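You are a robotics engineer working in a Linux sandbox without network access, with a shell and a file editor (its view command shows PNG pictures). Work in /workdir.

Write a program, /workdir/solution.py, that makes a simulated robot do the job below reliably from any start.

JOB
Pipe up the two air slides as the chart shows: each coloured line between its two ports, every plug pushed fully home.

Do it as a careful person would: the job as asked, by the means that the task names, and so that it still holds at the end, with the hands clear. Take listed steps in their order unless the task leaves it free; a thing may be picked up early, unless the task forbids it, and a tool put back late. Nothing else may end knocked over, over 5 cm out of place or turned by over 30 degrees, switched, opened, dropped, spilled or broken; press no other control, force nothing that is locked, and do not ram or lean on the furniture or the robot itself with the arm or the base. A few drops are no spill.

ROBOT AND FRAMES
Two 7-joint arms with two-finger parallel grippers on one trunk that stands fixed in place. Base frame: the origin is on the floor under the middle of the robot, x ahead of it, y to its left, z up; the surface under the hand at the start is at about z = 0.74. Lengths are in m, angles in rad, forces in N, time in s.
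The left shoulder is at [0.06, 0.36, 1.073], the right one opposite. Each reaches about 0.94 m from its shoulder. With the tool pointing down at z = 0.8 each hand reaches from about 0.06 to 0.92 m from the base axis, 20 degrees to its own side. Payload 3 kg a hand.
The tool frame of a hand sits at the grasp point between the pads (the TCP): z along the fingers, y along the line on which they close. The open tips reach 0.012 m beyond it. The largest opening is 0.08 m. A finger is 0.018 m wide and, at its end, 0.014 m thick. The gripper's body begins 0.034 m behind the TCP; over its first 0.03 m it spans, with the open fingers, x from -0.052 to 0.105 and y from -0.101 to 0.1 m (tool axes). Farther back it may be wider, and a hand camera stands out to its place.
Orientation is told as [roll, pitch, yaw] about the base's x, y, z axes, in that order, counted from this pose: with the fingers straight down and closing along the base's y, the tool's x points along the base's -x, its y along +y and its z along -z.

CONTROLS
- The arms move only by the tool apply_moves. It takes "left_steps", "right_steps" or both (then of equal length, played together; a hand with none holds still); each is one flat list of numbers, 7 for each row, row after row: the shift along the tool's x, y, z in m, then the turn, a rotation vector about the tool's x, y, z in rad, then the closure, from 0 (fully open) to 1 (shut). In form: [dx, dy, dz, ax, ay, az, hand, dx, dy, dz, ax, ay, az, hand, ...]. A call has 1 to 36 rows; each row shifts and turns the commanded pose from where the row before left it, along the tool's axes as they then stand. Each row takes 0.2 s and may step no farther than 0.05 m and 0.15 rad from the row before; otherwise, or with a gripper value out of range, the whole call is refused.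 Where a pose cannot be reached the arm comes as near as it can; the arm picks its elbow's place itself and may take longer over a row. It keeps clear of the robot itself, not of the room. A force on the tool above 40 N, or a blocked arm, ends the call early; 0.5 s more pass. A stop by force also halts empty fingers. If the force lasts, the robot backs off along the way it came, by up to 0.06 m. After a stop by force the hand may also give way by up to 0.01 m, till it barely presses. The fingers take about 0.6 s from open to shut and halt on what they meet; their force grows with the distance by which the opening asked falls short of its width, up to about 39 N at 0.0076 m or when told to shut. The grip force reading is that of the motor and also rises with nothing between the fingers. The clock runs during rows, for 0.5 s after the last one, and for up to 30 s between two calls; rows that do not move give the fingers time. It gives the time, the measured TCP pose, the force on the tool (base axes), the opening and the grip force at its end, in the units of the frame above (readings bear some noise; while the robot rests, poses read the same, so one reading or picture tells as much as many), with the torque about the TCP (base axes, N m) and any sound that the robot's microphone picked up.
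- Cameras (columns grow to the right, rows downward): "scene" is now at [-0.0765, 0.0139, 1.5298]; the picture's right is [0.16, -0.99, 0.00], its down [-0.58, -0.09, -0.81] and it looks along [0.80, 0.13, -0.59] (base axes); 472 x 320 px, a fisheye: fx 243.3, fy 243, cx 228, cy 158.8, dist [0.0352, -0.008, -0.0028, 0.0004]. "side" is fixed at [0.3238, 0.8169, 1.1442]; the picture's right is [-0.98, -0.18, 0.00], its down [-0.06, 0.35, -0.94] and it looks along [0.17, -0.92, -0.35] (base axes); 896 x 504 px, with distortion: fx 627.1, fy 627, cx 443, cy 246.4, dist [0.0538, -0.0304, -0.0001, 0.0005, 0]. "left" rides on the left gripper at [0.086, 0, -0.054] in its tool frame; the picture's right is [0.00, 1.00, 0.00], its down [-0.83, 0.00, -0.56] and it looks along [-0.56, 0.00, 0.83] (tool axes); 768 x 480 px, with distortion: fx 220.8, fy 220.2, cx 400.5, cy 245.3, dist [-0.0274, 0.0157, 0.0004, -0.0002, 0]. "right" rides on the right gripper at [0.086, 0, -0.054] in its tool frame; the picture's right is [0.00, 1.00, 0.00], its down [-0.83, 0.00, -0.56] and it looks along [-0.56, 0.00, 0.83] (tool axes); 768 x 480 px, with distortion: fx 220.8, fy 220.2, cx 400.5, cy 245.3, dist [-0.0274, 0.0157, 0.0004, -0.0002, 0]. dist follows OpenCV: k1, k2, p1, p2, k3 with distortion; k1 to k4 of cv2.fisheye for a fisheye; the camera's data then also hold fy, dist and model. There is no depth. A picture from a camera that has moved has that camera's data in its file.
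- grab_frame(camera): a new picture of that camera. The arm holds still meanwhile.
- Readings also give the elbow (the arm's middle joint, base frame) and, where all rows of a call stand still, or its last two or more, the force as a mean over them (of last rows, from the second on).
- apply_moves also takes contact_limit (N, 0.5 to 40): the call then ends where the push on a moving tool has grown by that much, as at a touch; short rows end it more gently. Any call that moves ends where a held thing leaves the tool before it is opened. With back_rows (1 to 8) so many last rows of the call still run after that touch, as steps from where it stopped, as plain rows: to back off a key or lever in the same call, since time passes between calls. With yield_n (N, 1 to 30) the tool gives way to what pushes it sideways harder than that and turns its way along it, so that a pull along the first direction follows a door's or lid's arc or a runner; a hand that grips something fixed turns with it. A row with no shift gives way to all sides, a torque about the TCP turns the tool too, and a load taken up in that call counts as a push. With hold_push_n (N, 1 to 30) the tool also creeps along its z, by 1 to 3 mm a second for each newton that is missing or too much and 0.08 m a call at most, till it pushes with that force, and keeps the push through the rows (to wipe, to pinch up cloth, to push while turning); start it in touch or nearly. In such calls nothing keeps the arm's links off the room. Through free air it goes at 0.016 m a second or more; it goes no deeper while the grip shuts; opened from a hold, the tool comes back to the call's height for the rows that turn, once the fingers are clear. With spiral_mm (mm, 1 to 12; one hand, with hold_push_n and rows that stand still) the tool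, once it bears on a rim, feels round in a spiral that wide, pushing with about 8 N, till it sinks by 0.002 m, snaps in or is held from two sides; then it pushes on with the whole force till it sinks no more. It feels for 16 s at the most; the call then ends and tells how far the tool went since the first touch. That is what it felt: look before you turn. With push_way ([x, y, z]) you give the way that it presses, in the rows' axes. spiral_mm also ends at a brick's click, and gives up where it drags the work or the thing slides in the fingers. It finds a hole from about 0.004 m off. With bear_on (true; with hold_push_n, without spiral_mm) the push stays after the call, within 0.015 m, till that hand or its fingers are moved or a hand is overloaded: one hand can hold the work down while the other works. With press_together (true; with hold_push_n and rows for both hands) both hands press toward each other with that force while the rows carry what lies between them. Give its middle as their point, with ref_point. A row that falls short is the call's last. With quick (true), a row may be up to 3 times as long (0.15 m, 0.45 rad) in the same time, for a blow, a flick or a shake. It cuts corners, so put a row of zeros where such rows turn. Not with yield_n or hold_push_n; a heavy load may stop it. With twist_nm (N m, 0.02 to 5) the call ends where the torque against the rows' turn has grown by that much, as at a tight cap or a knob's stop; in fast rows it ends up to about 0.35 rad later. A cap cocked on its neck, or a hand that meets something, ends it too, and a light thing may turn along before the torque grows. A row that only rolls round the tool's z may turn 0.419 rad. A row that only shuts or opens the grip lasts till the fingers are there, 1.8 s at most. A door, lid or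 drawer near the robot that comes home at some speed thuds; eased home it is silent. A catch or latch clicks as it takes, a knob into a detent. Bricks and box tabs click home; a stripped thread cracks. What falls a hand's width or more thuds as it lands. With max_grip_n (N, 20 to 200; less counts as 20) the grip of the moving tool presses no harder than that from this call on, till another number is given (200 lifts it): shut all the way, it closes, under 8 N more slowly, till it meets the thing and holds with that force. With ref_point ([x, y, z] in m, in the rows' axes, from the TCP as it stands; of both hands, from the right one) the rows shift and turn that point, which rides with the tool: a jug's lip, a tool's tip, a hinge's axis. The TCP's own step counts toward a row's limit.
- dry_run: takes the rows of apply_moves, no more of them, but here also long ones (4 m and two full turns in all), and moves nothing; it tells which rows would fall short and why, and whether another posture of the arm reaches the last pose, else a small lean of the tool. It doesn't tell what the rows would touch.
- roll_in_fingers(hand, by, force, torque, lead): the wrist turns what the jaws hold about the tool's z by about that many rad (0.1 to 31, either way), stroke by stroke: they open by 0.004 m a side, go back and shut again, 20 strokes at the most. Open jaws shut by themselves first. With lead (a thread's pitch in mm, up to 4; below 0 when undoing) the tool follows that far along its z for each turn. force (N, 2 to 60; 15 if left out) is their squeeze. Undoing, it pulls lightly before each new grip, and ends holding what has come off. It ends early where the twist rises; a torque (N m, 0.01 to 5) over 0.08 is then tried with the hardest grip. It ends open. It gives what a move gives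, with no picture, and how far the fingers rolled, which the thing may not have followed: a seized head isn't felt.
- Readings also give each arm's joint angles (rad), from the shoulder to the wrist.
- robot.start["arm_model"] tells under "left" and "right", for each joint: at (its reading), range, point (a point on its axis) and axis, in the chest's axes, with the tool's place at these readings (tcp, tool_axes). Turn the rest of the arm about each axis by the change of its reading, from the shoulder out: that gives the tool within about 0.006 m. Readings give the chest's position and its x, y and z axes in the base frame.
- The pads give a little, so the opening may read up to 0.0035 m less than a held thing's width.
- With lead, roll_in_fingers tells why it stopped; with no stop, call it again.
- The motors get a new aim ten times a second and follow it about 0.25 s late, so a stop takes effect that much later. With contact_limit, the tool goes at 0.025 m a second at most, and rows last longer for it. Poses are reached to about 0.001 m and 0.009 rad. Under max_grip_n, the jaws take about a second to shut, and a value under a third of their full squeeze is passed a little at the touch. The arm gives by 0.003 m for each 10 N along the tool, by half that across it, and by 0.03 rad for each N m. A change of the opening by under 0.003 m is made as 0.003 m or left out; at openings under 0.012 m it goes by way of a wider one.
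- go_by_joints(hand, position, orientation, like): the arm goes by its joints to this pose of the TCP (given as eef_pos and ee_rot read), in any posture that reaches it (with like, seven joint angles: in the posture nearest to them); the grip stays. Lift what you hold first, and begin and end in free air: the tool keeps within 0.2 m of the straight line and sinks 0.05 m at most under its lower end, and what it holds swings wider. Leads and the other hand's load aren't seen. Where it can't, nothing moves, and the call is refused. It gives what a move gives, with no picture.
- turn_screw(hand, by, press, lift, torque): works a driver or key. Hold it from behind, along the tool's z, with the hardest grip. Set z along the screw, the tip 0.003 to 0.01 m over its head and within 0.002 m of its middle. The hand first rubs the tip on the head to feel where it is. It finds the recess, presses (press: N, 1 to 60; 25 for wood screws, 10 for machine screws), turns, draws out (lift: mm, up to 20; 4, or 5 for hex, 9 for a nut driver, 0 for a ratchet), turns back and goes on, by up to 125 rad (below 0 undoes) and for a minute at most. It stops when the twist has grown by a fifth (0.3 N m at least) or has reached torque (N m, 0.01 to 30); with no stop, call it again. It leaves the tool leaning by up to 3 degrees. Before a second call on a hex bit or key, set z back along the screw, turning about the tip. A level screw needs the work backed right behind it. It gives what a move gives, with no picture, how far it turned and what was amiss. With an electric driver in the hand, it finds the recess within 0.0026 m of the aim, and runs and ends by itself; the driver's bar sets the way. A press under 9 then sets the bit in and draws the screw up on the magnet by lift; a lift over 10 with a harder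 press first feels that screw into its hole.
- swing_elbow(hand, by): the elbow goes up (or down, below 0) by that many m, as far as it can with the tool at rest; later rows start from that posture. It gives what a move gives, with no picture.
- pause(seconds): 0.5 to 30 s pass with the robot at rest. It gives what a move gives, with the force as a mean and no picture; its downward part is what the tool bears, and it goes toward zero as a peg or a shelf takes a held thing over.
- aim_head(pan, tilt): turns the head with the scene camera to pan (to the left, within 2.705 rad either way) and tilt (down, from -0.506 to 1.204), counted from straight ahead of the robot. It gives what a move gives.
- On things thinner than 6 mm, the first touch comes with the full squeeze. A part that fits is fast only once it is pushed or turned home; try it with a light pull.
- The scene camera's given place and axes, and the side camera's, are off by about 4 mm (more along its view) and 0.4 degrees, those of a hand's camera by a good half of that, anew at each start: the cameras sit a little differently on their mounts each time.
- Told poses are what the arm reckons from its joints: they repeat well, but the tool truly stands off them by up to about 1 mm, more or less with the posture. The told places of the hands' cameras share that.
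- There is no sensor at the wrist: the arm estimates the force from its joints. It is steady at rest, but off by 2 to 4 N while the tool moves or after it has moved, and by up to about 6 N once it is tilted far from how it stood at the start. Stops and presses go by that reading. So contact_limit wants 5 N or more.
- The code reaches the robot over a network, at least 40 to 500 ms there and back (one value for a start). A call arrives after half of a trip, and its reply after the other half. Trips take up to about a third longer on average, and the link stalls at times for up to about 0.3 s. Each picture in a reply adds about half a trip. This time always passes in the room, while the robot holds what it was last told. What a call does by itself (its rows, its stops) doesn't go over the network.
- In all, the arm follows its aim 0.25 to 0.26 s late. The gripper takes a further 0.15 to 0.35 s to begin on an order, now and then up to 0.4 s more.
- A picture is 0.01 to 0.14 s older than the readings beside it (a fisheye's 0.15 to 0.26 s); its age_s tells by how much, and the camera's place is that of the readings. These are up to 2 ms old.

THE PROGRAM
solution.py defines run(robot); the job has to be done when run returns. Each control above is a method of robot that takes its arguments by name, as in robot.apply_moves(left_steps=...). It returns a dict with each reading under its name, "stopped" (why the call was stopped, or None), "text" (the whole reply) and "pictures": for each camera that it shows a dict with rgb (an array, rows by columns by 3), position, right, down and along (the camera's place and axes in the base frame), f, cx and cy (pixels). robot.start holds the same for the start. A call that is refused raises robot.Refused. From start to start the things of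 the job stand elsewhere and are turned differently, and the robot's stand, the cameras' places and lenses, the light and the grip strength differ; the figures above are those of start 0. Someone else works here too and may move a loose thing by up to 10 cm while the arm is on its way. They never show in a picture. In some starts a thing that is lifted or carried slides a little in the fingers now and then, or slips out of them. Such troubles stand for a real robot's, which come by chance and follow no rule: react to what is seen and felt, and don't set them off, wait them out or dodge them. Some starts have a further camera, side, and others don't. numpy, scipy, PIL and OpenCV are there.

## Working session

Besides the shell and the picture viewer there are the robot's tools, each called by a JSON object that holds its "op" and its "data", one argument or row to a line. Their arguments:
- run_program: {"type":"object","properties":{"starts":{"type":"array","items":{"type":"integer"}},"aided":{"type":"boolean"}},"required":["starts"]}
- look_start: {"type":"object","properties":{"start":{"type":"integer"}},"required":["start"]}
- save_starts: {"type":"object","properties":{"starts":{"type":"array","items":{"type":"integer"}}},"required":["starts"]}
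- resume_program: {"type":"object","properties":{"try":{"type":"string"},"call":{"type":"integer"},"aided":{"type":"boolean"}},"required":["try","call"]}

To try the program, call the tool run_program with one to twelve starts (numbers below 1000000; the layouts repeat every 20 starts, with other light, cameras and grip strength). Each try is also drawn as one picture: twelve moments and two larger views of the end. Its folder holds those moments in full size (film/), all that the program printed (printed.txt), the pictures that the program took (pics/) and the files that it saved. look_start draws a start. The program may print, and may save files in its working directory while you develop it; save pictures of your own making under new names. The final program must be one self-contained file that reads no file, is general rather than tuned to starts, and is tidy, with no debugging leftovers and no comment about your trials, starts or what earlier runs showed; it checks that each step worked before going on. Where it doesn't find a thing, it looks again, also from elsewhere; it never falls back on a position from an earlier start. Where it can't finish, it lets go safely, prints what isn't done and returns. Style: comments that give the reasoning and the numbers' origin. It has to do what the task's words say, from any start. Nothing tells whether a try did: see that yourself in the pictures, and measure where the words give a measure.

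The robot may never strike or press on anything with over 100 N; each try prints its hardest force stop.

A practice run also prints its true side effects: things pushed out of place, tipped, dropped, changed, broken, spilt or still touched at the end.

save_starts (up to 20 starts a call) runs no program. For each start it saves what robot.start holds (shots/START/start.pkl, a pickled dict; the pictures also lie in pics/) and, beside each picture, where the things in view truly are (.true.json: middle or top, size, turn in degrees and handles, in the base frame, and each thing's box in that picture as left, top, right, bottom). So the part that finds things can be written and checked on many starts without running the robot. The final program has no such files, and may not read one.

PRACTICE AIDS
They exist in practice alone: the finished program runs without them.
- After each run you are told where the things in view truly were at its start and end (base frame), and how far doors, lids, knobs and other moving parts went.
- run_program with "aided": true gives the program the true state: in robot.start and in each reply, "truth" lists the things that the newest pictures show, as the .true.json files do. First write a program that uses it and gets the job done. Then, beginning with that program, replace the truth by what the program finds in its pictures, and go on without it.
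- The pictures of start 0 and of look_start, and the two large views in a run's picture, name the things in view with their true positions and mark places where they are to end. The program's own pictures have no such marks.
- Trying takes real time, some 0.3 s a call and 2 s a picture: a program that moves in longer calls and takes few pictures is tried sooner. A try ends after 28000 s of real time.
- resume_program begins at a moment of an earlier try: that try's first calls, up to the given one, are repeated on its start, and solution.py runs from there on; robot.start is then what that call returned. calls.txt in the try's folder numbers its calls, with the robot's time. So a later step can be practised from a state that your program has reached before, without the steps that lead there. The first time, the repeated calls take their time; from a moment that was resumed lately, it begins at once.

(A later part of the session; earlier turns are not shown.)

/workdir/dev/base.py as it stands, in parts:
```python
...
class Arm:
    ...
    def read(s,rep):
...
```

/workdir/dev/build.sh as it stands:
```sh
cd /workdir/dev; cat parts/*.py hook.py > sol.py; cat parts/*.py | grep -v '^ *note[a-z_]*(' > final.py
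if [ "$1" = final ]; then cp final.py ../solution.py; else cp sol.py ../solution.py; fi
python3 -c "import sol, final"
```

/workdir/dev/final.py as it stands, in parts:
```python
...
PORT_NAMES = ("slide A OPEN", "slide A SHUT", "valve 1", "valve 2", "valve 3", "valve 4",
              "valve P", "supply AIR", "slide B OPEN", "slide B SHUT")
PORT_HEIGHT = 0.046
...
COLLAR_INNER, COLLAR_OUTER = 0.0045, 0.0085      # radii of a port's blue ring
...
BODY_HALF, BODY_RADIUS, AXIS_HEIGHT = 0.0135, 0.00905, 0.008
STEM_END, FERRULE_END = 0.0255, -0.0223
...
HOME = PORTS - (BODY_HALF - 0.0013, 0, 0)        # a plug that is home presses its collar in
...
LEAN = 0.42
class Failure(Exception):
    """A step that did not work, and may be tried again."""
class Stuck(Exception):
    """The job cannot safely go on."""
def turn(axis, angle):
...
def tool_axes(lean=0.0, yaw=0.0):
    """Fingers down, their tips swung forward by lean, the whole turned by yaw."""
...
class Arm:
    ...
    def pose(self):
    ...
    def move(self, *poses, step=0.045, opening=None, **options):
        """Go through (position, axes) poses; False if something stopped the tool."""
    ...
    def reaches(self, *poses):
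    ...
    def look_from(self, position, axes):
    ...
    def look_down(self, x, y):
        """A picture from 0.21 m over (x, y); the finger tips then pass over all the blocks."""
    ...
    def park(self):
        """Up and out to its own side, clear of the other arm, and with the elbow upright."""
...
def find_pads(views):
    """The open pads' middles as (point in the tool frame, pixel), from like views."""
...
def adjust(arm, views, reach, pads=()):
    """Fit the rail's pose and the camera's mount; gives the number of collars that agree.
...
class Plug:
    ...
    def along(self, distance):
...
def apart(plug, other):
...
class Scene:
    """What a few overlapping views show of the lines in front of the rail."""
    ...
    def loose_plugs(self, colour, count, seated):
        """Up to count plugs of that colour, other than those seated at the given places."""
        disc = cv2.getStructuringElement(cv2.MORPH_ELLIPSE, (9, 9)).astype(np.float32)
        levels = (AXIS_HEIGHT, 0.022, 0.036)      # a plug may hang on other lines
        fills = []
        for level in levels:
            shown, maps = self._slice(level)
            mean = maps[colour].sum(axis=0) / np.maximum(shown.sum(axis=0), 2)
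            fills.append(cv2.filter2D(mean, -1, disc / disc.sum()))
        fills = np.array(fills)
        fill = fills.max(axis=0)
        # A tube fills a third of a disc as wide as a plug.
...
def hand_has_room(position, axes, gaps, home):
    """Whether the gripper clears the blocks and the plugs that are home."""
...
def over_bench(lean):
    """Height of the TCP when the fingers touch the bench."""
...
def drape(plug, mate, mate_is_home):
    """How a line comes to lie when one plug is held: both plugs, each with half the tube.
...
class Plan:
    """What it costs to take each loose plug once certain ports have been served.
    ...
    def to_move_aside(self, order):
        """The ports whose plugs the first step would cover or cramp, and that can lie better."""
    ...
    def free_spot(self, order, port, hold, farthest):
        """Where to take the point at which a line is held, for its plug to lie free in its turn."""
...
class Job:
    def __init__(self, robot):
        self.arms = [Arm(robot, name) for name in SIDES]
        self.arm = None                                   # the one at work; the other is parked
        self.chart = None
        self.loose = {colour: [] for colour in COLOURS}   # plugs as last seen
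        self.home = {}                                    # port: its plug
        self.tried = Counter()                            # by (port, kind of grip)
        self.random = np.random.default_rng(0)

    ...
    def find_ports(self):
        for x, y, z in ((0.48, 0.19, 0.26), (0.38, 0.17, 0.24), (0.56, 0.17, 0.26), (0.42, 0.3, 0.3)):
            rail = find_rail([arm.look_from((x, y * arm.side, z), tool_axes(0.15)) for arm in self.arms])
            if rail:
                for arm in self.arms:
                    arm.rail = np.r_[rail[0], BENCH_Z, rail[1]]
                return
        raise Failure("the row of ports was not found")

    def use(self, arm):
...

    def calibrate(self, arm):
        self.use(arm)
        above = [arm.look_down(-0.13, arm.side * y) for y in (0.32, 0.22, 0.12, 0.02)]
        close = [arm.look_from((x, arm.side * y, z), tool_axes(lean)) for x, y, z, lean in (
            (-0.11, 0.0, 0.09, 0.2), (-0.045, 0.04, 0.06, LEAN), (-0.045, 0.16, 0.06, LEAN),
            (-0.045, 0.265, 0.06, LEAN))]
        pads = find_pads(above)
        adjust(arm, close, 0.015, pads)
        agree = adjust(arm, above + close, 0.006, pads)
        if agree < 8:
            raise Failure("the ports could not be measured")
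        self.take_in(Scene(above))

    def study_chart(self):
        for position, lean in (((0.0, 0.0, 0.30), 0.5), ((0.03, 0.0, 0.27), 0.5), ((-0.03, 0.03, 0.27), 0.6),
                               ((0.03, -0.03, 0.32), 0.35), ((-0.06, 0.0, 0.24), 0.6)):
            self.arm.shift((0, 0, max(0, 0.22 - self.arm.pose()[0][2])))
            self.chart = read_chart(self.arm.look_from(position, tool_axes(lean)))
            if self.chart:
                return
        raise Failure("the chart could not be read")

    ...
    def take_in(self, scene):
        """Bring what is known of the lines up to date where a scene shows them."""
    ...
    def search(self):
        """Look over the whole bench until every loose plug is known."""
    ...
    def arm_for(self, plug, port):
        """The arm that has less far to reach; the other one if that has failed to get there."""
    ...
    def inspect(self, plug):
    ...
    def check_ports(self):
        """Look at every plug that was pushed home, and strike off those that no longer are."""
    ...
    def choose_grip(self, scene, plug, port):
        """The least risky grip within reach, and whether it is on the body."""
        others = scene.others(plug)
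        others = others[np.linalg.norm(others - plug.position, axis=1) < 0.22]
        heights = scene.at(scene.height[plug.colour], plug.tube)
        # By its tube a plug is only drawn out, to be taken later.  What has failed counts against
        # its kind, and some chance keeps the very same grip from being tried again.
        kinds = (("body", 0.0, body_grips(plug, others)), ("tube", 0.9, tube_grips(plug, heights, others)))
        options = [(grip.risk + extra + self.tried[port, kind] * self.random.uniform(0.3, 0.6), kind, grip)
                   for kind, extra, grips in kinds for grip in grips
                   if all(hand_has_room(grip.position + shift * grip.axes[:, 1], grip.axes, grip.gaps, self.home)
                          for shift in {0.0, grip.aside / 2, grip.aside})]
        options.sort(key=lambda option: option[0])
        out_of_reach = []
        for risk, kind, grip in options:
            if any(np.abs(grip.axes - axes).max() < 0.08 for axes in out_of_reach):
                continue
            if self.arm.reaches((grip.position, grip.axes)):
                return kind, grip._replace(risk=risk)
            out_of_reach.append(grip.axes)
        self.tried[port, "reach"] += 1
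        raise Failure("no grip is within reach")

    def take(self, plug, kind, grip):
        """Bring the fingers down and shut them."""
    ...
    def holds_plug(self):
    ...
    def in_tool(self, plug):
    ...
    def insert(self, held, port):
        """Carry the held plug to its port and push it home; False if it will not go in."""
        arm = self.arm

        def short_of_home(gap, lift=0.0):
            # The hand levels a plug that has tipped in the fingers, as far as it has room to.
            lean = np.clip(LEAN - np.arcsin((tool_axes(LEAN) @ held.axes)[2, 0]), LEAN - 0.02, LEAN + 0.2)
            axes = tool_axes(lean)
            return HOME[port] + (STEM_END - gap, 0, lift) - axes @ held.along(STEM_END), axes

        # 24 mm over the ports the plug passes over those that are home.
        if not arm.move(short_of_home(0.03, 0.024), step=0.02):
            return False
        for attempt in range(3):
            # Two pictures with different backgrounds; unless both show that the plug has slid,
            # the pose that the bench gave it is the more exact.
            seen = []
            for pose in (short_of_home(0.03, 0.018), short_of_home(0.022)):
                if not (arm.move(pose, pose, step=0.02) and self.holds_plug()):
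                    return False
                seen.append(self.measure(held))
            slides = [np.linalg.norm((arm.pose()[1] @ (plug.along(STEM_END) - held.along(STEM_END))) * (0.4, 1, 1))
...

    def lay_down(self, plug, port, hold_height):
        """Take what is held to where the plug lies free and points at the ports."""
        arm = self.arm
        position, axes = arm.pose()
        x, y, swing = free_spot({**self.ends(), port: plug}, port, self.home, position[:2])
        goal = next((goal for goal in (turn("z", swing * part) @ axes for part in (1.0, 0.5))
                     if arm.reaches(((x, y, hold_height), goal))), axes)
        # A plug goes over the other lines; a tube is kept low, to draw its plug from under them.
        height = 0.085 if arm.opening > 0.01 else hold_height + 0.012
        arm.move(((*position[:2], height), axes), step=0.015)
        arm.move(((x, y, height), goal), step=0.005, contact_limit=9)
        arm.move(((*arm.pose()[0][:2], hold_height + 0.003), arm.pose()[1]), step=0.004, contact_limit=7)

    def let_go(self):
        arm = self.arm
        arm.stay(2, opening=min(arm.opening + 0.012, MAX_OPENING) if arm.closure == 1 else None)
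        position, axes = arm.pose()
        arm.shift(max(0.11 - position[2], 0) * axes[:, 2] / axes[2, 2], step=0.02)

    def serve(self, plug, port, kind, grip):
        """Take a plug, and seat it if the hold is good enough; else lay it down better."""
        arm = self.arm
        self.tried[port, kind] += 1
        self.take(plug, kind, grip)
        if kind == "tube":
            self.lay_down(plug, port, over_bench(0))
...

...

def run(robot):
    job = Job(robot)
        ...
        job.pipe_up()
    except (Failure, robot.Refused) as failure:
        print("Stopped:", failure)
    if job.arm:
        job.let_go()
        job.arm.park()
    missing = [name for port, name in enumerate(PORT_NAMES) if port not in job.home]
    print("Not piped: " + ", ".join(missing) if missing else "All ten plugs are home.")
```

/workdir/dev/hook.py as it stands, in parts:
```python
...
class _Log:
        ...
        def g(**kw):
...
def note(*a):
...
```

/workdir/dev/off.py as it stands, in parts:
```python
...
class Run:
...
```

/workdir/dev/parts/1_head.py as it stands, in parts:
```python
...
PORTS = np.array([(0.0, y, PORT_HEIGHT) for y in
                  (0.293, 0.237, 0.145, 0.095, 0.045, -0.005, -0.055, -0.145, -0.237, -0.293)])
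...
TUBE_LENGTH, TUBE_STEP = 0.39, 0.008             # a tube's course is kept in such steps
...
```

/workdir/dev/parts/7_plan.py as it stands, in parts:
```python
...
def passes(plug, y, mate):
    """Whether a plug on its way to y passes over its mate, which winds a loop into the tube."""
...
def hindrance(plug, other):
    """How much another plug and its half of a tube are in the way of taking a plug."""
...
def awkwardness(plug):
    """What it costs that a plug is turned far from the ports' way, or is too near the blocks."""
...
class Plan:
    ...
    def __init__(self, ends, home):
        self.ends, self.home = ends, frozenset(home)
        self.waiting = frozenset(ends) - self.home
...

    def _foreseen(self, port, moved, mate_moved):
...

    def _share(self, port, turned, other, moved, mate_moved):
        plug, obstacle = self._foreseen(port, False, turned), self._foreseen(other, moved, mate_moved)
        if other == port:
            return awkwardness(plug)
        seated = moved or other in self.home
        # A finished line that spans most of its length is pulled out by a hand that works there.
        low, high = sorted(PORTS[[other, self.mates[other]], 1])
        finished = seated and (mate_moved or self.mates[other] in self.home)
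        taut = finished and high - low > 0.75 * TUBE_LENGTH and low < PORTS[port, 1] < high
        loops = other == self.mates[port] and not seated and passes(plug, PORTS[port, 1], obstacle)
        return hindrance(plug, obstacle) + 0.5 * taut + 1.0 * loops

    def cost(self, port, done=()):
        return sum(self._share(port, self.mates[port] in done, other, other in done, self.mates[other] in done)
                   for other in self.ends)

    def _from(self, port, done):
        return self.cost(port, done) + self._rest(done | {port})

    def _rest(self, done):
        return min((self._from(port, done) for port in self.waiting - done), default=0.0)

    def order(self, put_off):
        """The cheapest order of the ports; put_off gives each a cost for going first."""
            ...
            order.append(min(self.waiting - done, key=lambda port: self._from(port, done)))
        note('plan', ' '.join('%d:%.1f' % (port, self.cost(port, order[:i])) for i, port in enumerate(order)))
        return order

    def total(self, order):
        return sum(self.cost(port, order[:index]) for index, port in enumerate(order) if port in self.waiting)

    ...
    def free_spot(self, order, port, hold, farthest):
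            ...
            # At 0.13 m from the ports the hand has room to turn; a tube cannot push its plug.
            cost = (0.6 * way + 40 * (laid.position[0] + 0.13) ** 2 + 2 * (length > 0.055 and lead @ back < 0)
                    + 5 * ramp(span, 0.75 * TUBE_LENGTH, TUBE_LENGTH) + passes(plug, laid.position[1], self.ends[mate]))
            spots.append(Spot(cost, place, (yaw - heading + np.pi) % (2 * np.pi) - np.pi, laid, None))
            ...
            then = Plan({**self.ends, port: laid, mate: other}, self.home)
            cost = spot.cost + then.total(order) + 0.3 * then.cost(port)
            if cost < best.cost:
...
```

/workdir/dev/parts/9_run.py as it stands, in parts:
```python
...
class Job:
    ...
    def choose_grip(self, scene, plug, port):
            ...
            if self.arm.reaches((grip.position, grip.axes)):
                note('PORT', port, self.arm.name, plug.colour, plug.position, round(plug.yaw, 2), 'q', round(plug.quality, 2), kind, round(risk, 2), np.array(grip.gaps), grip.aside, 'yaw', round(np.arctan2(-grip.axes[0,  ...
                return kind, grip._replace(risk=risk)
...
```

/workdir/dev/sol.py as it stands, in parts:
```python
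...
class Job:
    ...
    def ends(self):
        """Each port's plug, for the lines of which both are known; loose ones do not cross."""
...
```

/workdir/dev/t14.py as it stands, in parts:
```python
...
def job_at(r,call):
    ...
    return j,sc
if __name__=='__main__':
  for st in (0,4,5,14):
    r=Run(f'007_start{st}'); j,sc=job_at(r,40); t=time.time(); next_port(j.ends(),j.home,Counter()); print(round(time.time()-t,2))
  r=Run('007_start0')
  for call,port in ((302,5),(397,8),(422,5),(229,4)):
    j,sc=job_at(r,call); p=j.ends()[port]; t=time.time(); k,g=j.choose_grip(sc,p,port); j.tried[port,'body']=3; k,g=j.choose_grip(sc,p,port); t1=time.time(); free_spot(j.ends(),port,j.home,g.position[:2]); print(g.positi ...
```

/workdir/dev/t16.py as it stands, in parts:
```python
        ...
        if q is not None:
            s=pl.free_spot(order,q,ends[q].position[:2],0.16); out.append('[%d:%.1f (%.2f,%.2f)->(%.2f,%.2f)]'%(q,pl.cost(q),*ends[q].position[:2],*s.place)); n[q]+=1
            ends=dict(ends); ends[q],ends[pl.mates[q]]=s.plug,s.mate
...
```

```bash
cd /workdir/dev; python3 - <<'E'
p='parts/7_plan.py'; s=open(p).read()
a=s.index('    def _share('); b=s.index('    def _rest(')
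s=s[:a]+'''    def _share(self, port, turned, other, moved, mate_moved):
        plug = self._foreseen(port, False, turned)
        return awkwardness(plug) if other == port else hindrance(plug, self._foreseen(other, moved, mate_moved))

    def to_take(self, port, done=()):
        return sum(self._share(port, self.mates[port] in done, other, other in done, self.mates[other] in done)
                   for other in self.ends)

    def to_serve(self, port, done):
        y, mate, seated = PORTS[port, 1], self.mates[port], self.home.union(done)
        # A finished line that spans most of its length is pulled out by a hand that works there.
        taut = any(PORTS[end, 1] > y > PORTS[self.mates[end], 1] and self.mates[end] in seated
                   and PORTS[end, 1] - PORTS[self.mates[end], 1] > 0.75 * TUBE_LENGTH for end in seated)
        loops = mate not in seated and passes(self.ends[port], y, self.ends[mate])
        return self.to_take(port, done) + 0.7 * taut + 1.0 * loops

    def _from(self, port, done):
        return self.to_serve(port, done) + self._rest(done | {port})

'''+s[b:]
s=s.replace("self.ends, self.home = ends, frozenset(home)","self.ends, self.home = ends, frozenset(ends).intersection(home)")
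s=s.replace("self.cost(port, order[:i])","self.to_serve(port, order[:i])").replace("return sum(self.cost(port, order[:index])","return sum(self.to_serve(port, order[:index])")
s=s.replace("self.cost(","self.to_take(").replace("then.cost(port)","then.to_take(port)")
s=s.replace("self.to_take(port) + 0.25","self.to_take(port) + 0.15")
open(p,'w').write(s)
E
sed -i 's/pl.cost(q)/pl.to_take(q)/g' t16.py; sh build.sh; python3 t16.py
```

```text
0 [ 0.62 -0.04] 1 2 9 7 6 5:0.3 8:0.8 4:0.6 [0:0.0 (-0.06,0.38)->(-0.10,0.36)] 3 0:0.3 2s
1 [ 0.62 -0.04] 7 [9:0.1 (-0.08,-0.03)->(-0.20,-0.01)] 6 4 5 8:0.5 9 3 0:0.3 1 2:1.5 3s
2 [0.77 0.06] 2 [9:0.0 (-0.11,-0.01)->(-0.19,-0.01)] 7 6 4 3 5 1 0:0.3 8:0.5 9 2s
3 [0.62 0.06] 4 7 [9:0.0 (-0.04,-0.05)->(-0.08,-0.07)] 5 8:0.4 9 6 3 0 1 2:1.1 2s
4 [ 0.67 -0.04] 1 2 [9:0.2 (-0.05,-0.04)->(-0.21,-0.02)] 4 [0:0.1 (-0.03,0.36)->(-0.11,0.36)] 7 3 0:0.3 6 [8:0.0 (-0.08,-0.33)->(-0.12,-0.33)] 5 8:0.5 9 4s
5 [0.72 0.06] 1 0 2 [5:0.2 (-0.09,-0.23)->(-0.21,-0.17)] [9:0.0 (-0.07,-0.02)->(-0.11,-0.00)] 6 7 4 8 9 3:1.1 5:0.4 5s
6 [ 0.72 -0.09] 7 [5:0.0 (-0.08,-0.24)->(-0.16,-0.24)] [8:0.0 (-0.10,-0.32)->(-0.14,-0.32)] 9 1 2:0.4 6 5 8:0.6 4:1.3 [0:0.0 (-0.06,0.36)->(-0.10,0.34)] 3:0.4 0:0.3 6s
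7 [0.57 0.11] 6 7 [9:0.1 (-0.06,-0.00)->(-0.18,-0.00)] 4 [8:0.0 (-0.08,-0.34)->(-0.12,-0.32)] 5 8:0.5 9 3:0.7 1 2 0 3s
8 [ 0.62 -0.04] 2 0 [9:0.1 (-0.08,-0.03)->(-0.20,-0.01)] 7 6 4 3 5 8:0.6 9 1:0.6 3s
9 [0.62 0.01] 7 6:0.4 [5:0.1 (-0.12,-0.22)->(-0.16,-0.20)] [5:0.1 (-0.16,-0.20)->(-0.20,-0.18)] 8 9 [1:0.1 (-0.07,0.17)->(-0.07,0.19)] 2 5 4:1.3 0 3:0.3 1 6s
10 [0.72 0.01] [3:0.6 (-0.18,0.16)->(-0.18,0.10)] 2 [4:0.0 (-0.08,0.04)->(-0.12,0.04)] 9:0.4 7 6 0 1 3:0.3 5 8:0.6 4:0.6 7s
11 [ 0.72 -0.04] 7 [9:0.1 (-0.10,-0.01)->(-0.18,-0.01)] 6 4 [8:0.1 (-0.09,-0.34)->(-0.13,-0.30)] 5 8:0.5 9:0.3 [3:0.7 (-0.18,0.17)->(-0.14,0.07)] 2 3 0:0.3 1 5s
12 [ 0.67 -0.09] 6 7 9 5 8:0.5 4:1.3 [1:0.0 (-0.15,0.18)->(-0.11,0.20)] 2 [3:0.1 (-0.05,0.25)->(-0.13,0.09)] 1 0 3 3s
13 [0.67 0.01] [1:0.0 (-0.07,0.18)->(-0.11,0.20)] 2 0 4 7 5 8:0.6 9:0.5 6:0.6 3:0.5 1 6s
14 [0.62 0.01] [3:0.0 (-0.09,0.29)->(-0.09,0.19)] 0 [7:0.1 (-0.04,-0.09)->(-0.12,-0.11)] [9:0.6 (-0.04,-0.05)->(-0.20,-0.01)] 6:0.5 7 1 4 3 [5:0.1 (-0.10,-0.22)->(-0.14,-0.20)] 8 2:0.8 5:0.4 9 9s
15 [0.72 0.01] [5:0.0 (-0.06,-0.23)->(-0.06,-0.13)] 8 [4:0.0 (-0.09,0.07)->(-0.13,0.05)] 9 5:0.3 6 7 4:0.6 2 3 1 0:0.3 6s
16 [0.67 0.01] 2 [9:0.1 (-0.09,-0.04)->(-0.21,-0.02)] 6 7 4 3 1 0:0.3 [8:0.0 (-0.03,-0.32)->(-0.11,-0.32)] 5 8:0.5 9 3s
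17 [0.62 0.06] 2 8 [7:0.6 (-0.15,-0.14)->(-0.11,-0.30)] [9:0.4 (-0.08,-0.04)->(-0.20,-0.00)] 6 4 3 1 0:0.3 5 7:0.3 9 4s
18 [0.67 0.06] 2 0 [9:0.0 (-0.07,-0.05)->(-0.19,-0.01)] 6 7 4 [8:0.0 (-0.09,-0.34)->(-0.09,-0.32)] 5 8:0.5 9 3:0.3 1:0.3 3s
19 [0.72 0.06] 4 0 7 [9:0.0 (-0.07,-0.03)->(-0.19,-0.01)] 3:0.7 2 1 6 5 8:0.5 9 1s
```

```bash
cd /workdir/dev; python3 - <<'E'
p='parts/9_run.py'; s=open(p).read()
s=s.replace('''        self.tried = Counter()                            # by (port, kind of grip)
''','''        self.order = []                                   # of the ports that are still to serve
        self.tried = Counter()                            # by (port, what was tried)
''')
s=s.replace('raise Failure("the row of ports','raise Stuck("the row of ports').replace('raise Failure("the chart could','raise Stuck("the chart could')
a=s.index('    def calibrate('); b=s.index('    def study_chart')
s=s[:a]+'''    def calibrate(self, arm):
        self.use(arm)
        for step in (0.0, 0.025):
            above = [arm.look_down(-0.13, arm.side * (y + step)) for y in (0.32, 0.22, 0.12, 0.02)]
            close = [arm.look_from((x, arm.side * (y + step), z), tool_axes(lean)) for x, y, z, lean in (
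                (-0.11, 0.0, 0.09, 0.2), (-0.045, 0.04, 0.06, LEAN), (-0.045, 0.16, 0.06, LEAN),
                (-0.045, 0.265, 0.06, LEAN))]
            pads = find_pads(above)
            adjust(arm, close, 0.015, pads)
            agree = adjust(arm, above + close, 0.006, pads)
            note('cal', arm.name, len(pads), agree, arm.rail, arm.mount)
            if agree >= 8:
                self.take_in(Scene(above))
                return
        raise Stuck("the ports could not be measured")

'''+s[b:]
a=s.index('        options = [(grip.risk + extra'); b=s.index('        options.sort(')
s=s[:a]+'''        options = [(grip.risk + extra + self.tried[port, kind] * self.random.uniform(0.3, 0.6), kind, grip)
                   for kind, extra, grips in kinds for grip in grips]
'''+s[b:]
s=s.replace('''            if any(np.abs(grip.axes - axes).max() < 0.08 for axes in out_of_reach):
                continue
''','''            if any(np.abs(grip.axes - axes).max() < 0.08 for axes in out_of_reach) or not all(
                    hand_has_room(grip.position + shift * grip.axes[:, 1], grip.axes, grip.gaps, self.home)
                    for shift in {0.0, grip.aside / 2, grip.aside}):
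                continue
''').replace("grip.aside, 'yaw',","grip.aside, 'clean' if grip.clean else 'DIRTY', 'yaw',")
s=s.replace('''        # 24 mm over the ports the plug passes over those that are home.
        if not arm.move(short_of_home(0.03, 0.024), step=0.02):
            return False
''','''        # 24 mm over the ports the plug passes over the tubes of those that are home.  It keeps
        # its distance, so that it can be picked up again should it slip out on the way.
        if not arm.move(short_of_home(0.06, 0.024), step=0.03, contact_limit=self.snag_limit(port)):
            return False
''')
a=s.index('    def lay_down('); b=s.index('    def let_go(')
s=s[:a]+'''    def lay_down(self, plug, port, grip, farthest):
        """Take what is held to a place, near where it was taken, where the plug lies free."""
        arm, plan = self.arm, Plan(self.ends(), self.home)
        spot = plan.free_spot(self.order, port, grip.position[:2], farthest)
        low = over_bench(np.arccos(-grip.axes[2, 2])) + 0.003
        axes = next((axes for axes in (turn("z", spot.swing * part) @ grip.axes for part in (1.0, 0.5))
                     if hand_has_room(np.r_[spot.place, low], axes, grip.gaps, self.home)
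                     and arm.reaches(((*spot.place, low), axes))), grip.axes)
        arm.move(((*spot.place, arm.pose()[0][2]), axes), step=0.02, contact_limit=self.snag_limit(port))
        note('laid', arm.pose()[0], bool(arm.reply['stopped']), arm.force)
        position, axes = arm.pose()
        arm.move(((*position[:2], low), axes), step=0.005, contact_limit=7)
        self.loose[plug.colour] = [spot.plug] + [spot.mate] * (plan.mates[port] not in self.home)

'''+s[b:]
a=s.index('    def serve('); b=s.index('def run(')
s=s[:a]+'''    def snag_limit(self, port):
        """A free line drags with under 3 N and the reading wanders by 6; more is dared each time."""
        return min(7 + 5 * (self.tried[port, "body"] + self.tried[port, "tube"]), 30)

    def lift(self, plug, port, grip):
        """Raise the plug over the other lines; False if it is caught."""
        arm, tip, limit = self.arm, plug.along(STEM_END), self.snag_limit(port)
        clear = HOME[0, 0] + FERRULE_END - 0.005
        # A stem that lies under a seated plug, or sticks in a port, is drawn out first.
        if tip[0] > clear and (tip[2] > PORT_HEIGHT - COLLAR_OUTER
                               or any(abs(PORTS[other, 1] - tip[1]) < 0.025 for other in self.home)):
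            arm.shift((clear - tip[0], 0, 0.001), step=0.01, contact_limit=limit)
        return arm.shift(-0.065 * grip.axes[:, 2], step=0.015, contact_limit=limit)

    def serve(self, plug, port, kind, grip):
        """Take a plug, and seat it if it is its turn and the hold is good; else lay it down better."""
        arm, mate = self.arm, Plan(self.ends(), self.home).mates[port]
        self.tried[port, kind] += 1
        self.take(plug, kind, grip)
        if kind == "tube" or not grip.clean:
            # It is kept low, to slide out from under other lines; one that is caught goes only a short way.
            arm.shift((0, 0, 0.008), contact_limit=10)
            self.lay_down(plug, port, grip, 0.16 if grip.clean else 0.05)
            self.tried[port, "body"] *= kind == "body"
            return
        # The fingers have centred the plug and turned it their way.
        held = self.in_tool(Plug(plug.colour, plug.position, arm.pose()[1] @ tool_axes(LEAN).T))
        held.position[1] = 0.0
        free = self.lift(plug, port, grip)
        if free and port != self.order[0]:
            self.lay_down(plug, port, grip, 0.16)
            self.tried[port, "body"] = 0
        elif free and self.holds_plug() and self.insert(held, port):
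            self.home[port], other = drape(Plug(plug.colour, HOME[port], np.eye(3)), self.ends()[mate],
                                           mate in self.home)
            self.loose[plug.colour] = [other] * (mate not in self.home)
            if mate in self.home:
                self.home[mate] = other
        elif arm.opening > 0.002:
            note('FAIL relay', free, arm.opening, arm.force, arm.pose()[0], arm.reply['stopped'])
            self.lay_down(plug, port, grip, 0.05)
            raise Failure("the plug could not be brought home")
        else:
            raise Failure("the plug slipped out of the fingers")

    # --- All of them -------------------------------------------------------------------
    def pipe_up(self):
        put_off, searches = Counter(), 0
        for _ in range(45):
            if any(arm.heard_pop for arm in self.arms) or len(self.home) == len(PORTS):
                self.check_ports()
            if len(self.ends()) < len(PORTS) and searches < 6:
                searches += 1
                self.search()
            ends = self.ends()
            plan = Plan(ends, self.home)
            if not plan.waiting:
                return
            self.order = plan.order(lambda port: (
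                put_off[port] + 0.15 * sum(self.tried[port, kind] for kind in ("body", "tube", "reach"))
                + 0.03 * (self.arm_for(ends[port], port) is not self.arm)))
            port = next((port for port in plan.to_move_aside(self.order) if self.tried[port, "aside"] < 2),
                        self.order[0])
            self.use(self.arm_for(ends[port], port))
            scene = self.inspect(ends[port])
            plug = self.ends().get(port)
            if plug is None or not plug.quality or apart(plug, ends[port]) > 0.05:
                note('moved', port)
                continue
            try:
                self.tried[port, "aside"] += port != self.order[0]
                kind, grip = self.choose_grip(scene, plug, port)
                if grip.risk > 0.6 and port not in put_off and len(self.order) > 1:
                    put_off[port] = min(grip.risk, 1.0) / 2       # perhaps another had better go first
                    continue
                put_off.clear()
                self.serve(plug, port, kind, grip)
            except Failure as failure:
                note('FAIL', port, failure)
                print(f"{PORT_NAMES[port]}: {failure}; trying again.")
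            self.let_go()


'''+s[b:]
s=s.replace('''    except (Failure, robot.Refused) as failure:
        print("Stopped:", failure)
    if job.arm:
        job.let_go()
        job.arm.park()
''','''    except (Stuck, robot.Refused) as reason:
        print("Stopped:", reason)
    if job.arm:
        with contextlib.suppress(Stuck, robot.Refused):
            job.let_go()
            job.arm.park()
''')
open(p,'w').write(s)
p='parts/6_plugs.py'; s=open(p).read()
s=s.replace("levels = (AXIS_HEIGHT, 0.022, 0.036)      # a plug may hang on other lines","levels = (AXIS_HEIGHT, 0.02, 0.033, PORT_HEIGHT)      # a plug may hang on other lines")
open(p,'w').write(s)
E
sh build.sh; python3 t14.py 2>&1 | tail -3; grep -n "def take" -A32 parts/9_run.py | sed -n 30,70p >/dev/null; python3 -m pyflakes final.py 2>/dev/null
```

```text
    r=Run(f'007_start{st}'); j,sc=job_at(r,40); t=time.time(); next_port(j.ends(),j.home,Counter()); print(round(time.time()-t,2))
                                                               ^^^^^^^^^
NameError: name 'next_port' is not defined
```

```bash
cd /workdir/dev; python3 - <<'E'
p='parts/9_run.py'; s=open(p).read()
s=s.replace("def lay_down(self, plug, port, grip, farthest):","def lay_down(self, plug, port, grip, farthest, height=0.08):")
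s=s.replace('''        arm.move(((*spot.place, arm.pose()[0][2]), axes), step=0.02, contact_limit=self.snag_limit(port))
''','''        position, held_axes = arm.pose()
        arm.move(((*position[:2], height), held_axes), ((*spot.place, height), axes), step=0.02,
                 contact_limit=self.snag_limit(port))
''')
s=s.replace('''            arm.shift((0, 0, 0.008), contact_limit=10)
            self.lay_down(plug, port, grip, 0.16 if grip.clean else 0.05)
''','''            self.lay_down(plug, port, grip, 0.16 if grip.clean else 0.05, grip.position[2] + 0.008)
''')
s=s.replace('''            self.lay_down(plug, port, grip, 0.05)
''','''            self.lay_down(plug, port, grip, 0.05, 0.08 if free else grip.position[2] + 0.008)
''')
open(p,'w').write(s)
p='parts/7_plan.py'; s=open(p).read()
s=s.replace('''        return sum(self.to_serve(port, order[:index]) for index, port in enumerate(order) if port in self.waiting)''','''        order = [port for port in order if port in self.waiting]
        return sum(self.to_serve(port, order[:index]) for index, port in enumerate(order))''')
open(p,'w').write(s)
s=open('t14.py').read()
s=s[:s.index("if __name__")]+'''if __name__=='__main__':
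  import sys
  r=Run(sys.argv[1]); call,port=int(sys.argv[2]),int(sys.argv[3])
  j,sc=job_at(r,call); j.take_in(sc); p=j.ends()[port]; t=time.time(); k,g=j.choose_grip(sc,p,port); print(time.time()-t); pl=Plan(j.ends(),j.home); o=pl.order(lambda q:-5*(q==port)); pl.free_spot(o,port,g.position[:2],0.16 if g.clean else 0.05)
'''
open('t14.py','w').write(s)
E
sh build.sh; python3 t14.py 008_start14 905 9; python3 t14.py 007_start0 302 5
```

```text
[0] PORT 9 left green [-0.0397 -0.0478  0.008 ] 0.07 q 0.91 tube 1.47 [0.011 0.007] 0.0 clean yaw -0.47 0
0.14513731002807617
[0] plan 9:2.5
[0] spot 9 [-0.1962 -0.0352] 0.157 [-0.0762  0.0048] -0.45 4.81 was 2.52
[0] PORT 5 right black [-0.0906 -0.2414  0.008 ] -0.39 q 0.92 body 0.28 [0.0131 0.0171] -0.03 clean yaw -0.39 0
0.09438443183898926
[0] plan 5:1.8 8:1.2
[0] spot 5 [-0.0925 -0.2407] 0.002 [-0.1725 -0.2207] 0.39 2.03 was 2.96
```

```bash
cd /workdir/dev; sed -i 's/+ 5 \* ramp(span, 0.75 \* TUBE_LENGTH, TUBE_LENGTH)/+ 5 * ramp(span \/ TUBE_LENGTH, 0.92, 1.08)/; s/+ 2 \* (length > 0.055 and lead @ back < 0)/+ 4 * (length > 0.055 and lead @ back < 0)/' parts/7_plan.py; sh build.sh; python3 t14.py 008_start14 905 9
```

```text
[0] PORT 9 left green [-0.0397 -0.0478  0.008 ] 0.07 q 0.91 tube 1.47 [0.011 0.007] 0.0 clean yaw -0.47 0
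0.15550661087036133
[0] plan 9:2.5
[0] spot 9 [-0.1962 -0.0352] 0.157 [-0.1962  0.1248] -0.85 1.93 was 2.52
```

{"op": "run_program", "data": {
  "starts": [20,21,23,26,27,29,33,37],
  "aided": true
}}

```text
start 20: the program ran to its end; ended at 744 s after 477 calls; force stops 1, the hardest at 40 N; side effects: none; picture: runs/009_start20/film.png
truly, at the start (base frame, m): yellow air line middle [0.448, 0.289, 0.743]; yellow plug middle [0.565, 0.342, 0.748], turned -85.0 degrees; yellow plug middle [0.573, 0.258, 0.748], turned -85.0 degrees; red air line middle [0.43, 0.083, 0.743]; red plug middle [0.547, 0.136, 0.748], turned -85.0 degrees; red plug middle [0.555, 0.052, 0.748], turned -85.0 degrees; green air line middle [0.412, -0.062, 0.743]; green plug middle [0.52, 0.008, 0.748], turned -76.0 degrees; green plug middle [0.54, -0.074, 0.748], turned -76.0 degrees; blue air line middle [0.46, -0.209, 0.743]; blue plug middle [0.563, -0.131, 0.748], turned -72.0 degrees; blue plug middle [0.589, -0.211, 0.748], turned -73.0 degrees; black air line middle [0.408, -0.28, 0.744]; black plug middle [0.537, -0.284, 0.748], turned -110.0 degrees; black plug middle [0.506, -0.363, 0.748], turned -110.0 degrees; piping chart middle [0.864, 0.017, 0.873], turned -91.0 degrees
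truly, at the end (base frame, m): yellow air line middle [0.498, 0.153, 0.765]; yellow plug middle [0.61, 0.253, 0.786], turned -90.0 degrees; yellow plug middle [0.61, 0.055, 0.786], turned -90.0 degrees; red air line middle [0.492, 0.151, 0.761]; red plug middle [0.61, 0.197, 0.786], turned -90.0 degrees; red plug middle [0.61, 0.105, 0.786], turned -90.0 degrees; green air line middle [0.545, -0.167, 0.773]; green plug middle [0.61, 0.005, 0.786], turned -90.0 degrees; green plug middle [0.61, -0.333, 0.786], turned -90.0 degrees; blue air line middle [0.494, -0.151, 0.759]; blue plug middle [0.61, -0.095, 0.786], turned -90.0 degrees; blue plug middle [0.61, -0.185, 0.786], turned -90.0 degrees; black air line middle [0.511, -0.179, 0.761]; black plug middle [0.61, -0.045, 0.786], turned -89.0 degrees; black plug middle [0.61, -0.277, 0.786], turned -89.0 degrees
valve 3: the plug slipped out of the fingers; trying again.
valve 4: the plug has been moved; trying again.
All ten plugs are home.
cpu 32 fails 2

start 21: the program ran to its end; ended at 718 s after 435 calls; force stops 0; side effects: none; picture: runs/009_start21/film.png
truly, at the start (base frame, m): yellow air line middle [0.425, 0.15, 0.743]; yellow plug middle [0.548, 0.19, 0.748], turned -92.0 degrees; yellow plug middle [0.545, 0.106, 0.748], turned -91.0 degrees; red air line middle [0.426, 0.097, 0.744]; red plug middle [0.543, 0.153, 0.748], turned -84.0 degrees; red plug middle [0.551, 0.069, 0.748], turned -84.0 degrees; green air line middle [0.418, -0.032, 0.743]; green plug middle [0.54, 0.01, 0.748], turned -90.0 degrees; green plug middle [0.54, -0.074, 0.748], turned -90.0 degrees; blue air line middle [0.381, -0.175, 0.743]; blue plug middle [0.502, -0.131, 0.748], turned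 -89.0 degrees; blue plug middle [0.503, -0.216, 0.748], turned -89.0 degrees; black air line middle [0.355, -0.295, 0.743]; black plug middle [0.479, -0.261, 0.748], turned -94.0 degrees; black plug middle [0.474, -0.345, 0.748], turned -94.0 degrees; piping chart middle [0.85, 0.09, 0.873], turned -96.0 degrees
truly, at the end (base frame, m): yellow air line middle [0.501, 0.166, 0.761]; yellow plug middle [0.61, 0.253, 0.786], turned -90.0 degrees; yellow plug middle [0.61, 0.055, 0.786], turned -91.0 degrees; red air line middle [0.492, 0.154, 0.763]; red plug middle [0.61, 0.197, 0.786], turned -90.0 degrees; red plug middle [0.61, 0.105, 0.786], turned -90.0 degrees; green air line middle [0.53, -0.164, 0.774]; green plug middle [0.61, 0.005, 0.786], turned -90.0 degrees; green plug middle [0.61, -0.333, 0.786], turned -90.0 degrees; blue air line middle [0.492, -0.144, 0.76]; blue plug middle [0.61, -0.095, 0.786], turned -90.0 degrees; blue plug middle [0.61, -0.185, 0.786], turned -90.0 degrees; black air line middle [0.503, -0.166, 0.765]; black plug middle [0.61, -0.045, 0.786], turned -90.0 degrees; black plug middle [0.61, -0.277, 0.786], turned -90.0 degrees
slide B SHUT: the fingers met something on their way down; trying again.
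All ten plugs are home.
cpu 41 fails 1

start 23: the program ran to its end; ended at 601 s after 378 calls; force stops 0; side effects: none; picture: runs/009_start23/film.png
truly, at the start (base frame, m): yellow air line middle [0.391, 0.234, 0.744]; yellow plug middle [0.5, 0.298, 0.748], turned -81.0 degrees; yellow plug middle [0.521, 0.216, 0.748], turned -81.0 degrees; red air line middle [0.402, 0.222, 0.743]; red plug middle [0.535, 0.255, 0.748], turned -95.0 degrees; red plug middle [0.511, 0.17, 0.748], turned -87.0 degrees; green air line middle [0.457, 0.037, 0.744]; green plug middle [0.57, 0.094, 0.748], turned -79.0 degrees; green plug middle [0.585, 0.011, 0.748], turned -79.0 degrees; blue air line middle [0.334, 0.026, 0.742]; blue plug middle [0.456, 0.068, 0.748], turned -90.0 degrees; blue plug middle [0.457, -0.016, 0.748], turned -90.0 degrees; black air line middle [0.386, -0.164, 0.743]; black plug middle [0.513, -0.143, 0.748], turned -100.0 degrees; black plug middle [0.499, -0.226, 0.748], turned -100.0 degrees
truly, at the end (base frame, m): yellow air line middle [0.499, 0.26, 0.762]; yellow plug middle [0.61, 0.353, 0.786], turned -90.0 degrees; yellow plug middle [0.61, 0.155, 0.786], turned -90.0 degrees; red air line middle [0.492, 0.258, 0.762]; red plug middle [0.61, 0.297, 0.786], turned -90.0 degrees; red plug middle [0.61, 0.205, 0.786], turned -90.0 degrees; green air line middle [0.531, -0.063, 0.771]; green plug middle [0.61, 0.105, 0.786], turned -90.0 degrees; green plug middle [0.61, -0.233, 0.786], turned -90.0 degrees; blue air line middle [0.493, -0.054, 0.761]; blue plug middle [0.61, 0.005, 0.786], turned -90.0 degrees; blue plug middle [0.61, -0.085, 0.786], turned -90.0 degrees; black air line middle [0.503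, -0.06, 0.763]; black plug middle [0.61, 0.055, 0.786], turned -90.0 degrees; black plug middle [0.61, -0.177, 0.786], turned -90.0 degrees
All ten plugs are home.
cpu 25 fails 0

start 26: the program ran to its end; ended at 1031 s after 738 calls; force stops 3, the hardest at 52 N; side effects: none; picture: runs/009_start26/film.png
truly, at the start (base frame, m): yellow air line middle [0.53, 0.244, 0.743]; yellow plug middle [0.656, 0.271, 0.748], turned -97.0 degrees; yellow plug middle [0.646, 0.187, 0.748], turned -97.0 degrees; red air line middle [0.483, -0.015, 0.744]; red plug middle [0.605, -0.002, 0.748], turned -96.0 degrees; red plug middle [0.596, -0.085, 0.748], turned -96.0 degrees; green air line middle [0.564, -0.063, 0.743]; green plug middle [0.678, 0.003, 0.748], turned -83.0 degrees; green plug middle [0.689, -0.08, 0.748], turned -83.0 degrees; blue air line middle [0.422, -0.16, 0.742]; blue plug middle [0.526, -0.084, 0.748], turned -73.0 degrees; blue plug middle [0.551, -0.164, 0.748], turned -73.0 degrees; black air line middle [0.511, -0.341, 0.743]; black plug middle [0.64, -0.333, 0.748], turned -106.0 degrees; black plug middle [0.617, -0.414, 0.748], turned -106.0 degrees
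truly, at the end (base frame, m): yellow air line middle [0.598, 0.105, 0.766]; yellow plug middle [0.71, 0.203, 0.786], turned -90.0 degrees; yellow plug middle [0.71, 0.005, 0.786], turned -90.0 degrees; red air line middle [0.592, 0.111, 0.763]; red plug middle [0.71, 0.147, 0.786], turned -90.0 degrees; red plug middle [0.71, 0.055, 0.786], turned -90.0 degrees; green air line middle [0.634, -0.272, 0.756]; green plug middle [0.772, -0.192, 0.748], turned -77.0 degrees; green plug middle [0.711, -0.383, 0.786], turned -90.0 degrees; blue air line middle [0.62, -0.246, 0.767]; blue plug middle [0.709, -0.145, 0.786], turned -90.0 degrees; blue plug middle [0.711, -0.235, 0.786], turned -90.0 degrees; black air line middle [0.606, -0.22, 0.761]; black plug middle [0.711, -0.095, 0.786], turned -90.0 degrees; black plug middle [0.711, -0.327, 0.786], turned -90.0 degrees
valve 2: the plug could not be brought home; trying again.
Not piped: valve 3
cpu 76 fails 3

start 27: the program ran to its end; ended at 661 s after 451 calls; force stops 0; side effects: none; picture: runs/009_start27/film.png
truly, at the start (base frame, m): yellow air line middle [0.338, 0.441, 0.743]; yellow plug middle [0.466, 0.429, 0.748], turned -114.0 degrees; yellow plug middle [0.432, 0.353, 0.748], turned -114.0 degrees; red air line middle [0.401, 0.296, 0.743]; red plug middle [0.518, 0.362, 0.748], turned -89.0 degrees; red plug middle [0.52, 0.278, 0.748], turned -89.0 degrees; green air line middle [0.378, 0.105, 0.743]; green plug middle [0.48, 0.186, 0.748], turned -70.0 degrees; green plug middle [0.506, 0.106, 0.748], turned -76.0 degrees; blue air line middle [0.323, -0.029, 0.743]; blue plug middle [0.452, 0.002, 0.748], turned -90.0 degrees; blue plug middle [0.438, -0.077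, 0.748], turned -99.0 degrees; black air line middle [0.365, -0.201, 0.743]; black plug middle [0.484, -0.151, 0.748], turned -86.0 degrees; black plug middle [0.489, -0.234, 0.748], turned -86.0 degrees; piping chart middle [0.813, 0.079, 0.873], turned -84.0 degrees
truly, at the end (base frame, m): yellow air line middle [0.448, 0.303, 0.765]; yellow plug middle [0.56, 0.403, 0.786], turned -90.0 degrees; yellow plug middle [0.56, 0.205, 0.786], turned -90.0 degrees; red air line middle [0.443, 0.29, 0.762]; red plug middle [0.56, 0.347, 0.786], turned -90.0 degrees; red plug middle [0.56, 0.255, 0.786], turned -90.0 degrees; green air line middle [0.48, -0.014, 0.775]; green plug middle [0.56, 0.155, 0.786], turned -90.0 degrees; green plug middle [0.561, -0.183, 0.786], turned -90.0 degrees; blue air line middle [0.442, 0.009, 0.761]; blue plug middle [0.56, 0.055, 0.786], turned -90.0 degrees; blue plug middle [0.56, -0.035, 0.786], turned -90.0 degrees; black air line middle [0.452, -0.011, 0.765]; black plug middle [0.56, 0.105, 0.786], turned -90.0 degrees; black plug middle [0.561, -0.127, 0.786], turned -90.0 degrees; fittings tub middle [0.895, -0.42, 0.785], turned -105.0 degrees
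valve 4: the plug could not be brought home; trying again.
All ten plugs are home.
cpu 29 fails 2

start 29: the program ran to its end; ended at 779 s after 433 calls; force stops 0; side effects: none; picture: runs/009_start29/film.png
truly, at the start (base frame, m): yellow air line middle [0.376, 0.273, 0.743]; yellow plug middle [0.485, 0.34, 0.748], turned -77.0 degrees; yellow plug middle [0.504, 0.258, 0.748], turned -77.0 degrees; red air line middle [0.422, 0.217, 0.744]; red plug middle [0.547, 0.185, 0.748], turned -123.0 degrees; red plug middle [0.501, 0.115, 0.748], turned -124.0 degrees; green air line middle [0.446, 0.058, 0.745]; green plug middle [0.567, 0.114, 0.748], turned -93.0 degrees; green plug middle [0.563, 0.031, 0.748], turned -93.0 degrees; blue air line middle [0.417, -0.039, 0.743]; blue plug middle [0.541, -0.006, 0.748], turned -94.0 degrees; blue plug middle [0.535, -0.089, 0.748], turned -94.0 degrees; black air line middle [0.431, -0.316, 0.743]; black plug middle [0.501, -0.207, 0.748], turned -52.0 degrees; black plug middle [0.553, -0.273, 0.748], turned -52.0 degrees; piping chart middle [0.876, -0.034, 0.873], turned -88.0 degrees
truly, at the end (base frame, m): yellow air line middle [0.498, 0.205, 0.763]; yellow plug middle [0.61, 0.303, 0.786], turned -90.0 degrees; yellow plug middle [0.61, 0.105, 0.786], turned -90.0 degrees; red air line middle [0.492, 0.2, 0.76]; red plug middle [0.61, 0.247, 0.785], turned -90.0 degrees; red plug middle [0.61, 0.155, 0.786], turned -90.0 degrees; green air line middle [0.533, -0.117, 0.77]; green plug middle [0.61, 0.055, 0.786], turned -90.0 degrees; green plug middle [0.611, -0.283, 0.786], turned -90.0 degrees; blue air line middle [0.492, -0.086, 0.762]; blue plug middle [0.61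, -0.045, 0.786], turned -90.0 degrees; blue plug middle [0.611, -0.135, 0.786], turned -90.0 degrees; black air line middle [0.504, -0.116, 0.766]; black plug middle [0.61, 0.005, 0.786], turned -90.0 degrees; black plug middle [0.611, -0.227, 0.786], turned -90.0 degrees
All ten plugs are home.
cpu 34 fails 0

start 33: the program ran to its end; ended at 1142 s after 858 calls; force stops 1, the hardest at 47 N; side effects: none; picture: runs/009_start33/film.png
truly, at the start (base frame, m): yellow air line middle [0.509, 0.318, 0.743]; yellow plug middle [0.636, 0.342, 0.748], turned -98.0 degrees; yellow plug middle [0.624, 0.259, 0.748], turned -98.0 degrees; red air line middle [0.496, 0.119, 0.743]; red plug middle [0.605, 0.187, 0.748], turned -77.0 degrees; red plug middle [0.624, 0.106, 0.748], turned -77.0 degrees; green air line middle [0.483, -0.018, 0.743]; green plug middle [0.597, 0.043, 0.748], turned -81.0 degrees; green plug middle [0.61, -0.04, 0.748], turned -81.0 degrees; blue air line middle [0.415, -0.068, 0.744]; blue plug middle [0.522, 0.002, 0.748], turned -76.0 degrees; blue plug middle [0.543, -0.079, 0.748], turned -76.0 degrees; black air line middle [0.406, -0.243, 0.743]; black plug middle [0.534, -0.232, 0.748], turned -104.0 degrees; black plug middle [0.514, -0.313, 0.748], turned -104.0 degrees
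truly, at the end (base frame, m): yellow air line middle [0.548, 0.206, 0.766]; yellow plug middle [0.66, 0.303, 0.786], turned -90.0 degrees; yellow plug middle [0.66, 0.105, 0.786], turned -90.0 degrees; red air line middle [0.542, 0.193, 0.762]; red plug middle [0.66, 0.247, 0.786], turned -90.0 degrees; red plug middle [0.66, 0.155, 0.786], turned -90.0 degrees; green air line middle [0.581, -0.113, 0.772]; green plug middle [0.66, 0.055, 0.786], turned -90.0 degrees; green plug middle [0.66, -0.283, 0.786], turned -90.0 degrees; blue air line middle [0.543, -0.104, 0.762]; blue plug middle [0.66, -0.045, 0.786], turned -90.0 degrees; blue plug middle [0.66, -0.135, 0.786], turned -90.0 degrees; black air line middle [0.558, -0.106, 0.768]; black plug middle [0.66, 0.005, 0.786], turned -90.0 degrees; black plug middle [0.659, -0.227, 0.786], turned -90.0 degrees
slide B OPEN: the plug could not be brought home; trying again.
valve P: the plug could not be brought home; trying again.
All ten plugs are home.
cpu 64 fails 5

start 37: the program ran to its end; ended at 828 s after 584 calls; force stops 0; side effects: none; picture: runs/009_start37/film.png
truly, at the start (base frame, m): yellow air line middle [0.395, 0.423, 0.743]; yellow plug middle [0.521, 0.4, 0.748], turned -119.0 degrees; yellow plug middle [0.484, 0.333, 0.748], turned -116.0 degrees; red air line middle [0.446, 0.287, 0.743]; red plug middle [0.575, 0.273, 0.748], turned -115.0 degrees; red plug middle [0.539, 0.197, 0.748], turned -115.0 degrees; green air line middle [0.409, -0.011, 0.743]; green plug middle [0.488, 0.086, 0.748], turned -64.0 degrees; green plug middle [0.538, 0.016, 0.748], turned -61.0 degrees; blue air line middle [0.346, -0.04, 0.743]; blue plug middle [0.468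, 0.005, 0.748], turned -89.0 degrees; blue plug middle [0.469, -0.079, 0.748], turned -88.0 degrees; black air line middle [0.442, -0.13, 0.743]; black plug middle [0.563, -0.08, 0.748], turned -90.0 degrees; black plug middle [0.564, -0.164, 0.748], turned -90.0 degrees
truly, at the end (base frame, m): yellow air line middle [0.46, 0.376, 0.753]; yellow plug middle [0.61, 0.353, 0.786], turned -90.0 degrees; yellow plug middle [0.512, 0.298, 0.748], turned -106.0 degrees; red air line middle [0.491, 0.248, 0.763]; red plug middle [0.61, 0.297, 0.786], turned -90.0 degrees; red plug middle [0.61, 0.205, 0.786], turned -90.0 degrees; green air line middle [0.556, -0.064, 0.784]; green plug middle [0.611, -0.233, 0.786], turned -90.0 degrees; green plug middle [0.61, 0.105, 0.786], turned -101.0 degrees; blue air line middle [0.492, -0.03, 0.761]; blue plug middle [0.61, 0.005, 0.786], turned -90.0 degrees; blue plug middle [0.61, -0.085, 0.786], turned -90.0 degrees; black air line middle [0.503, -0.066, 0.765]; black plug middle [0.61, 0.055, 0.786], turned -90.0 degrees; black plug middle [0.611, -0.177, 0.786], turned -90.0 degrees
valve 2: no grip is within reach; trying again.
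valve 2: no grip is within reach; trying again.
Not piped: valve 2
cpu 52 fails 2
```

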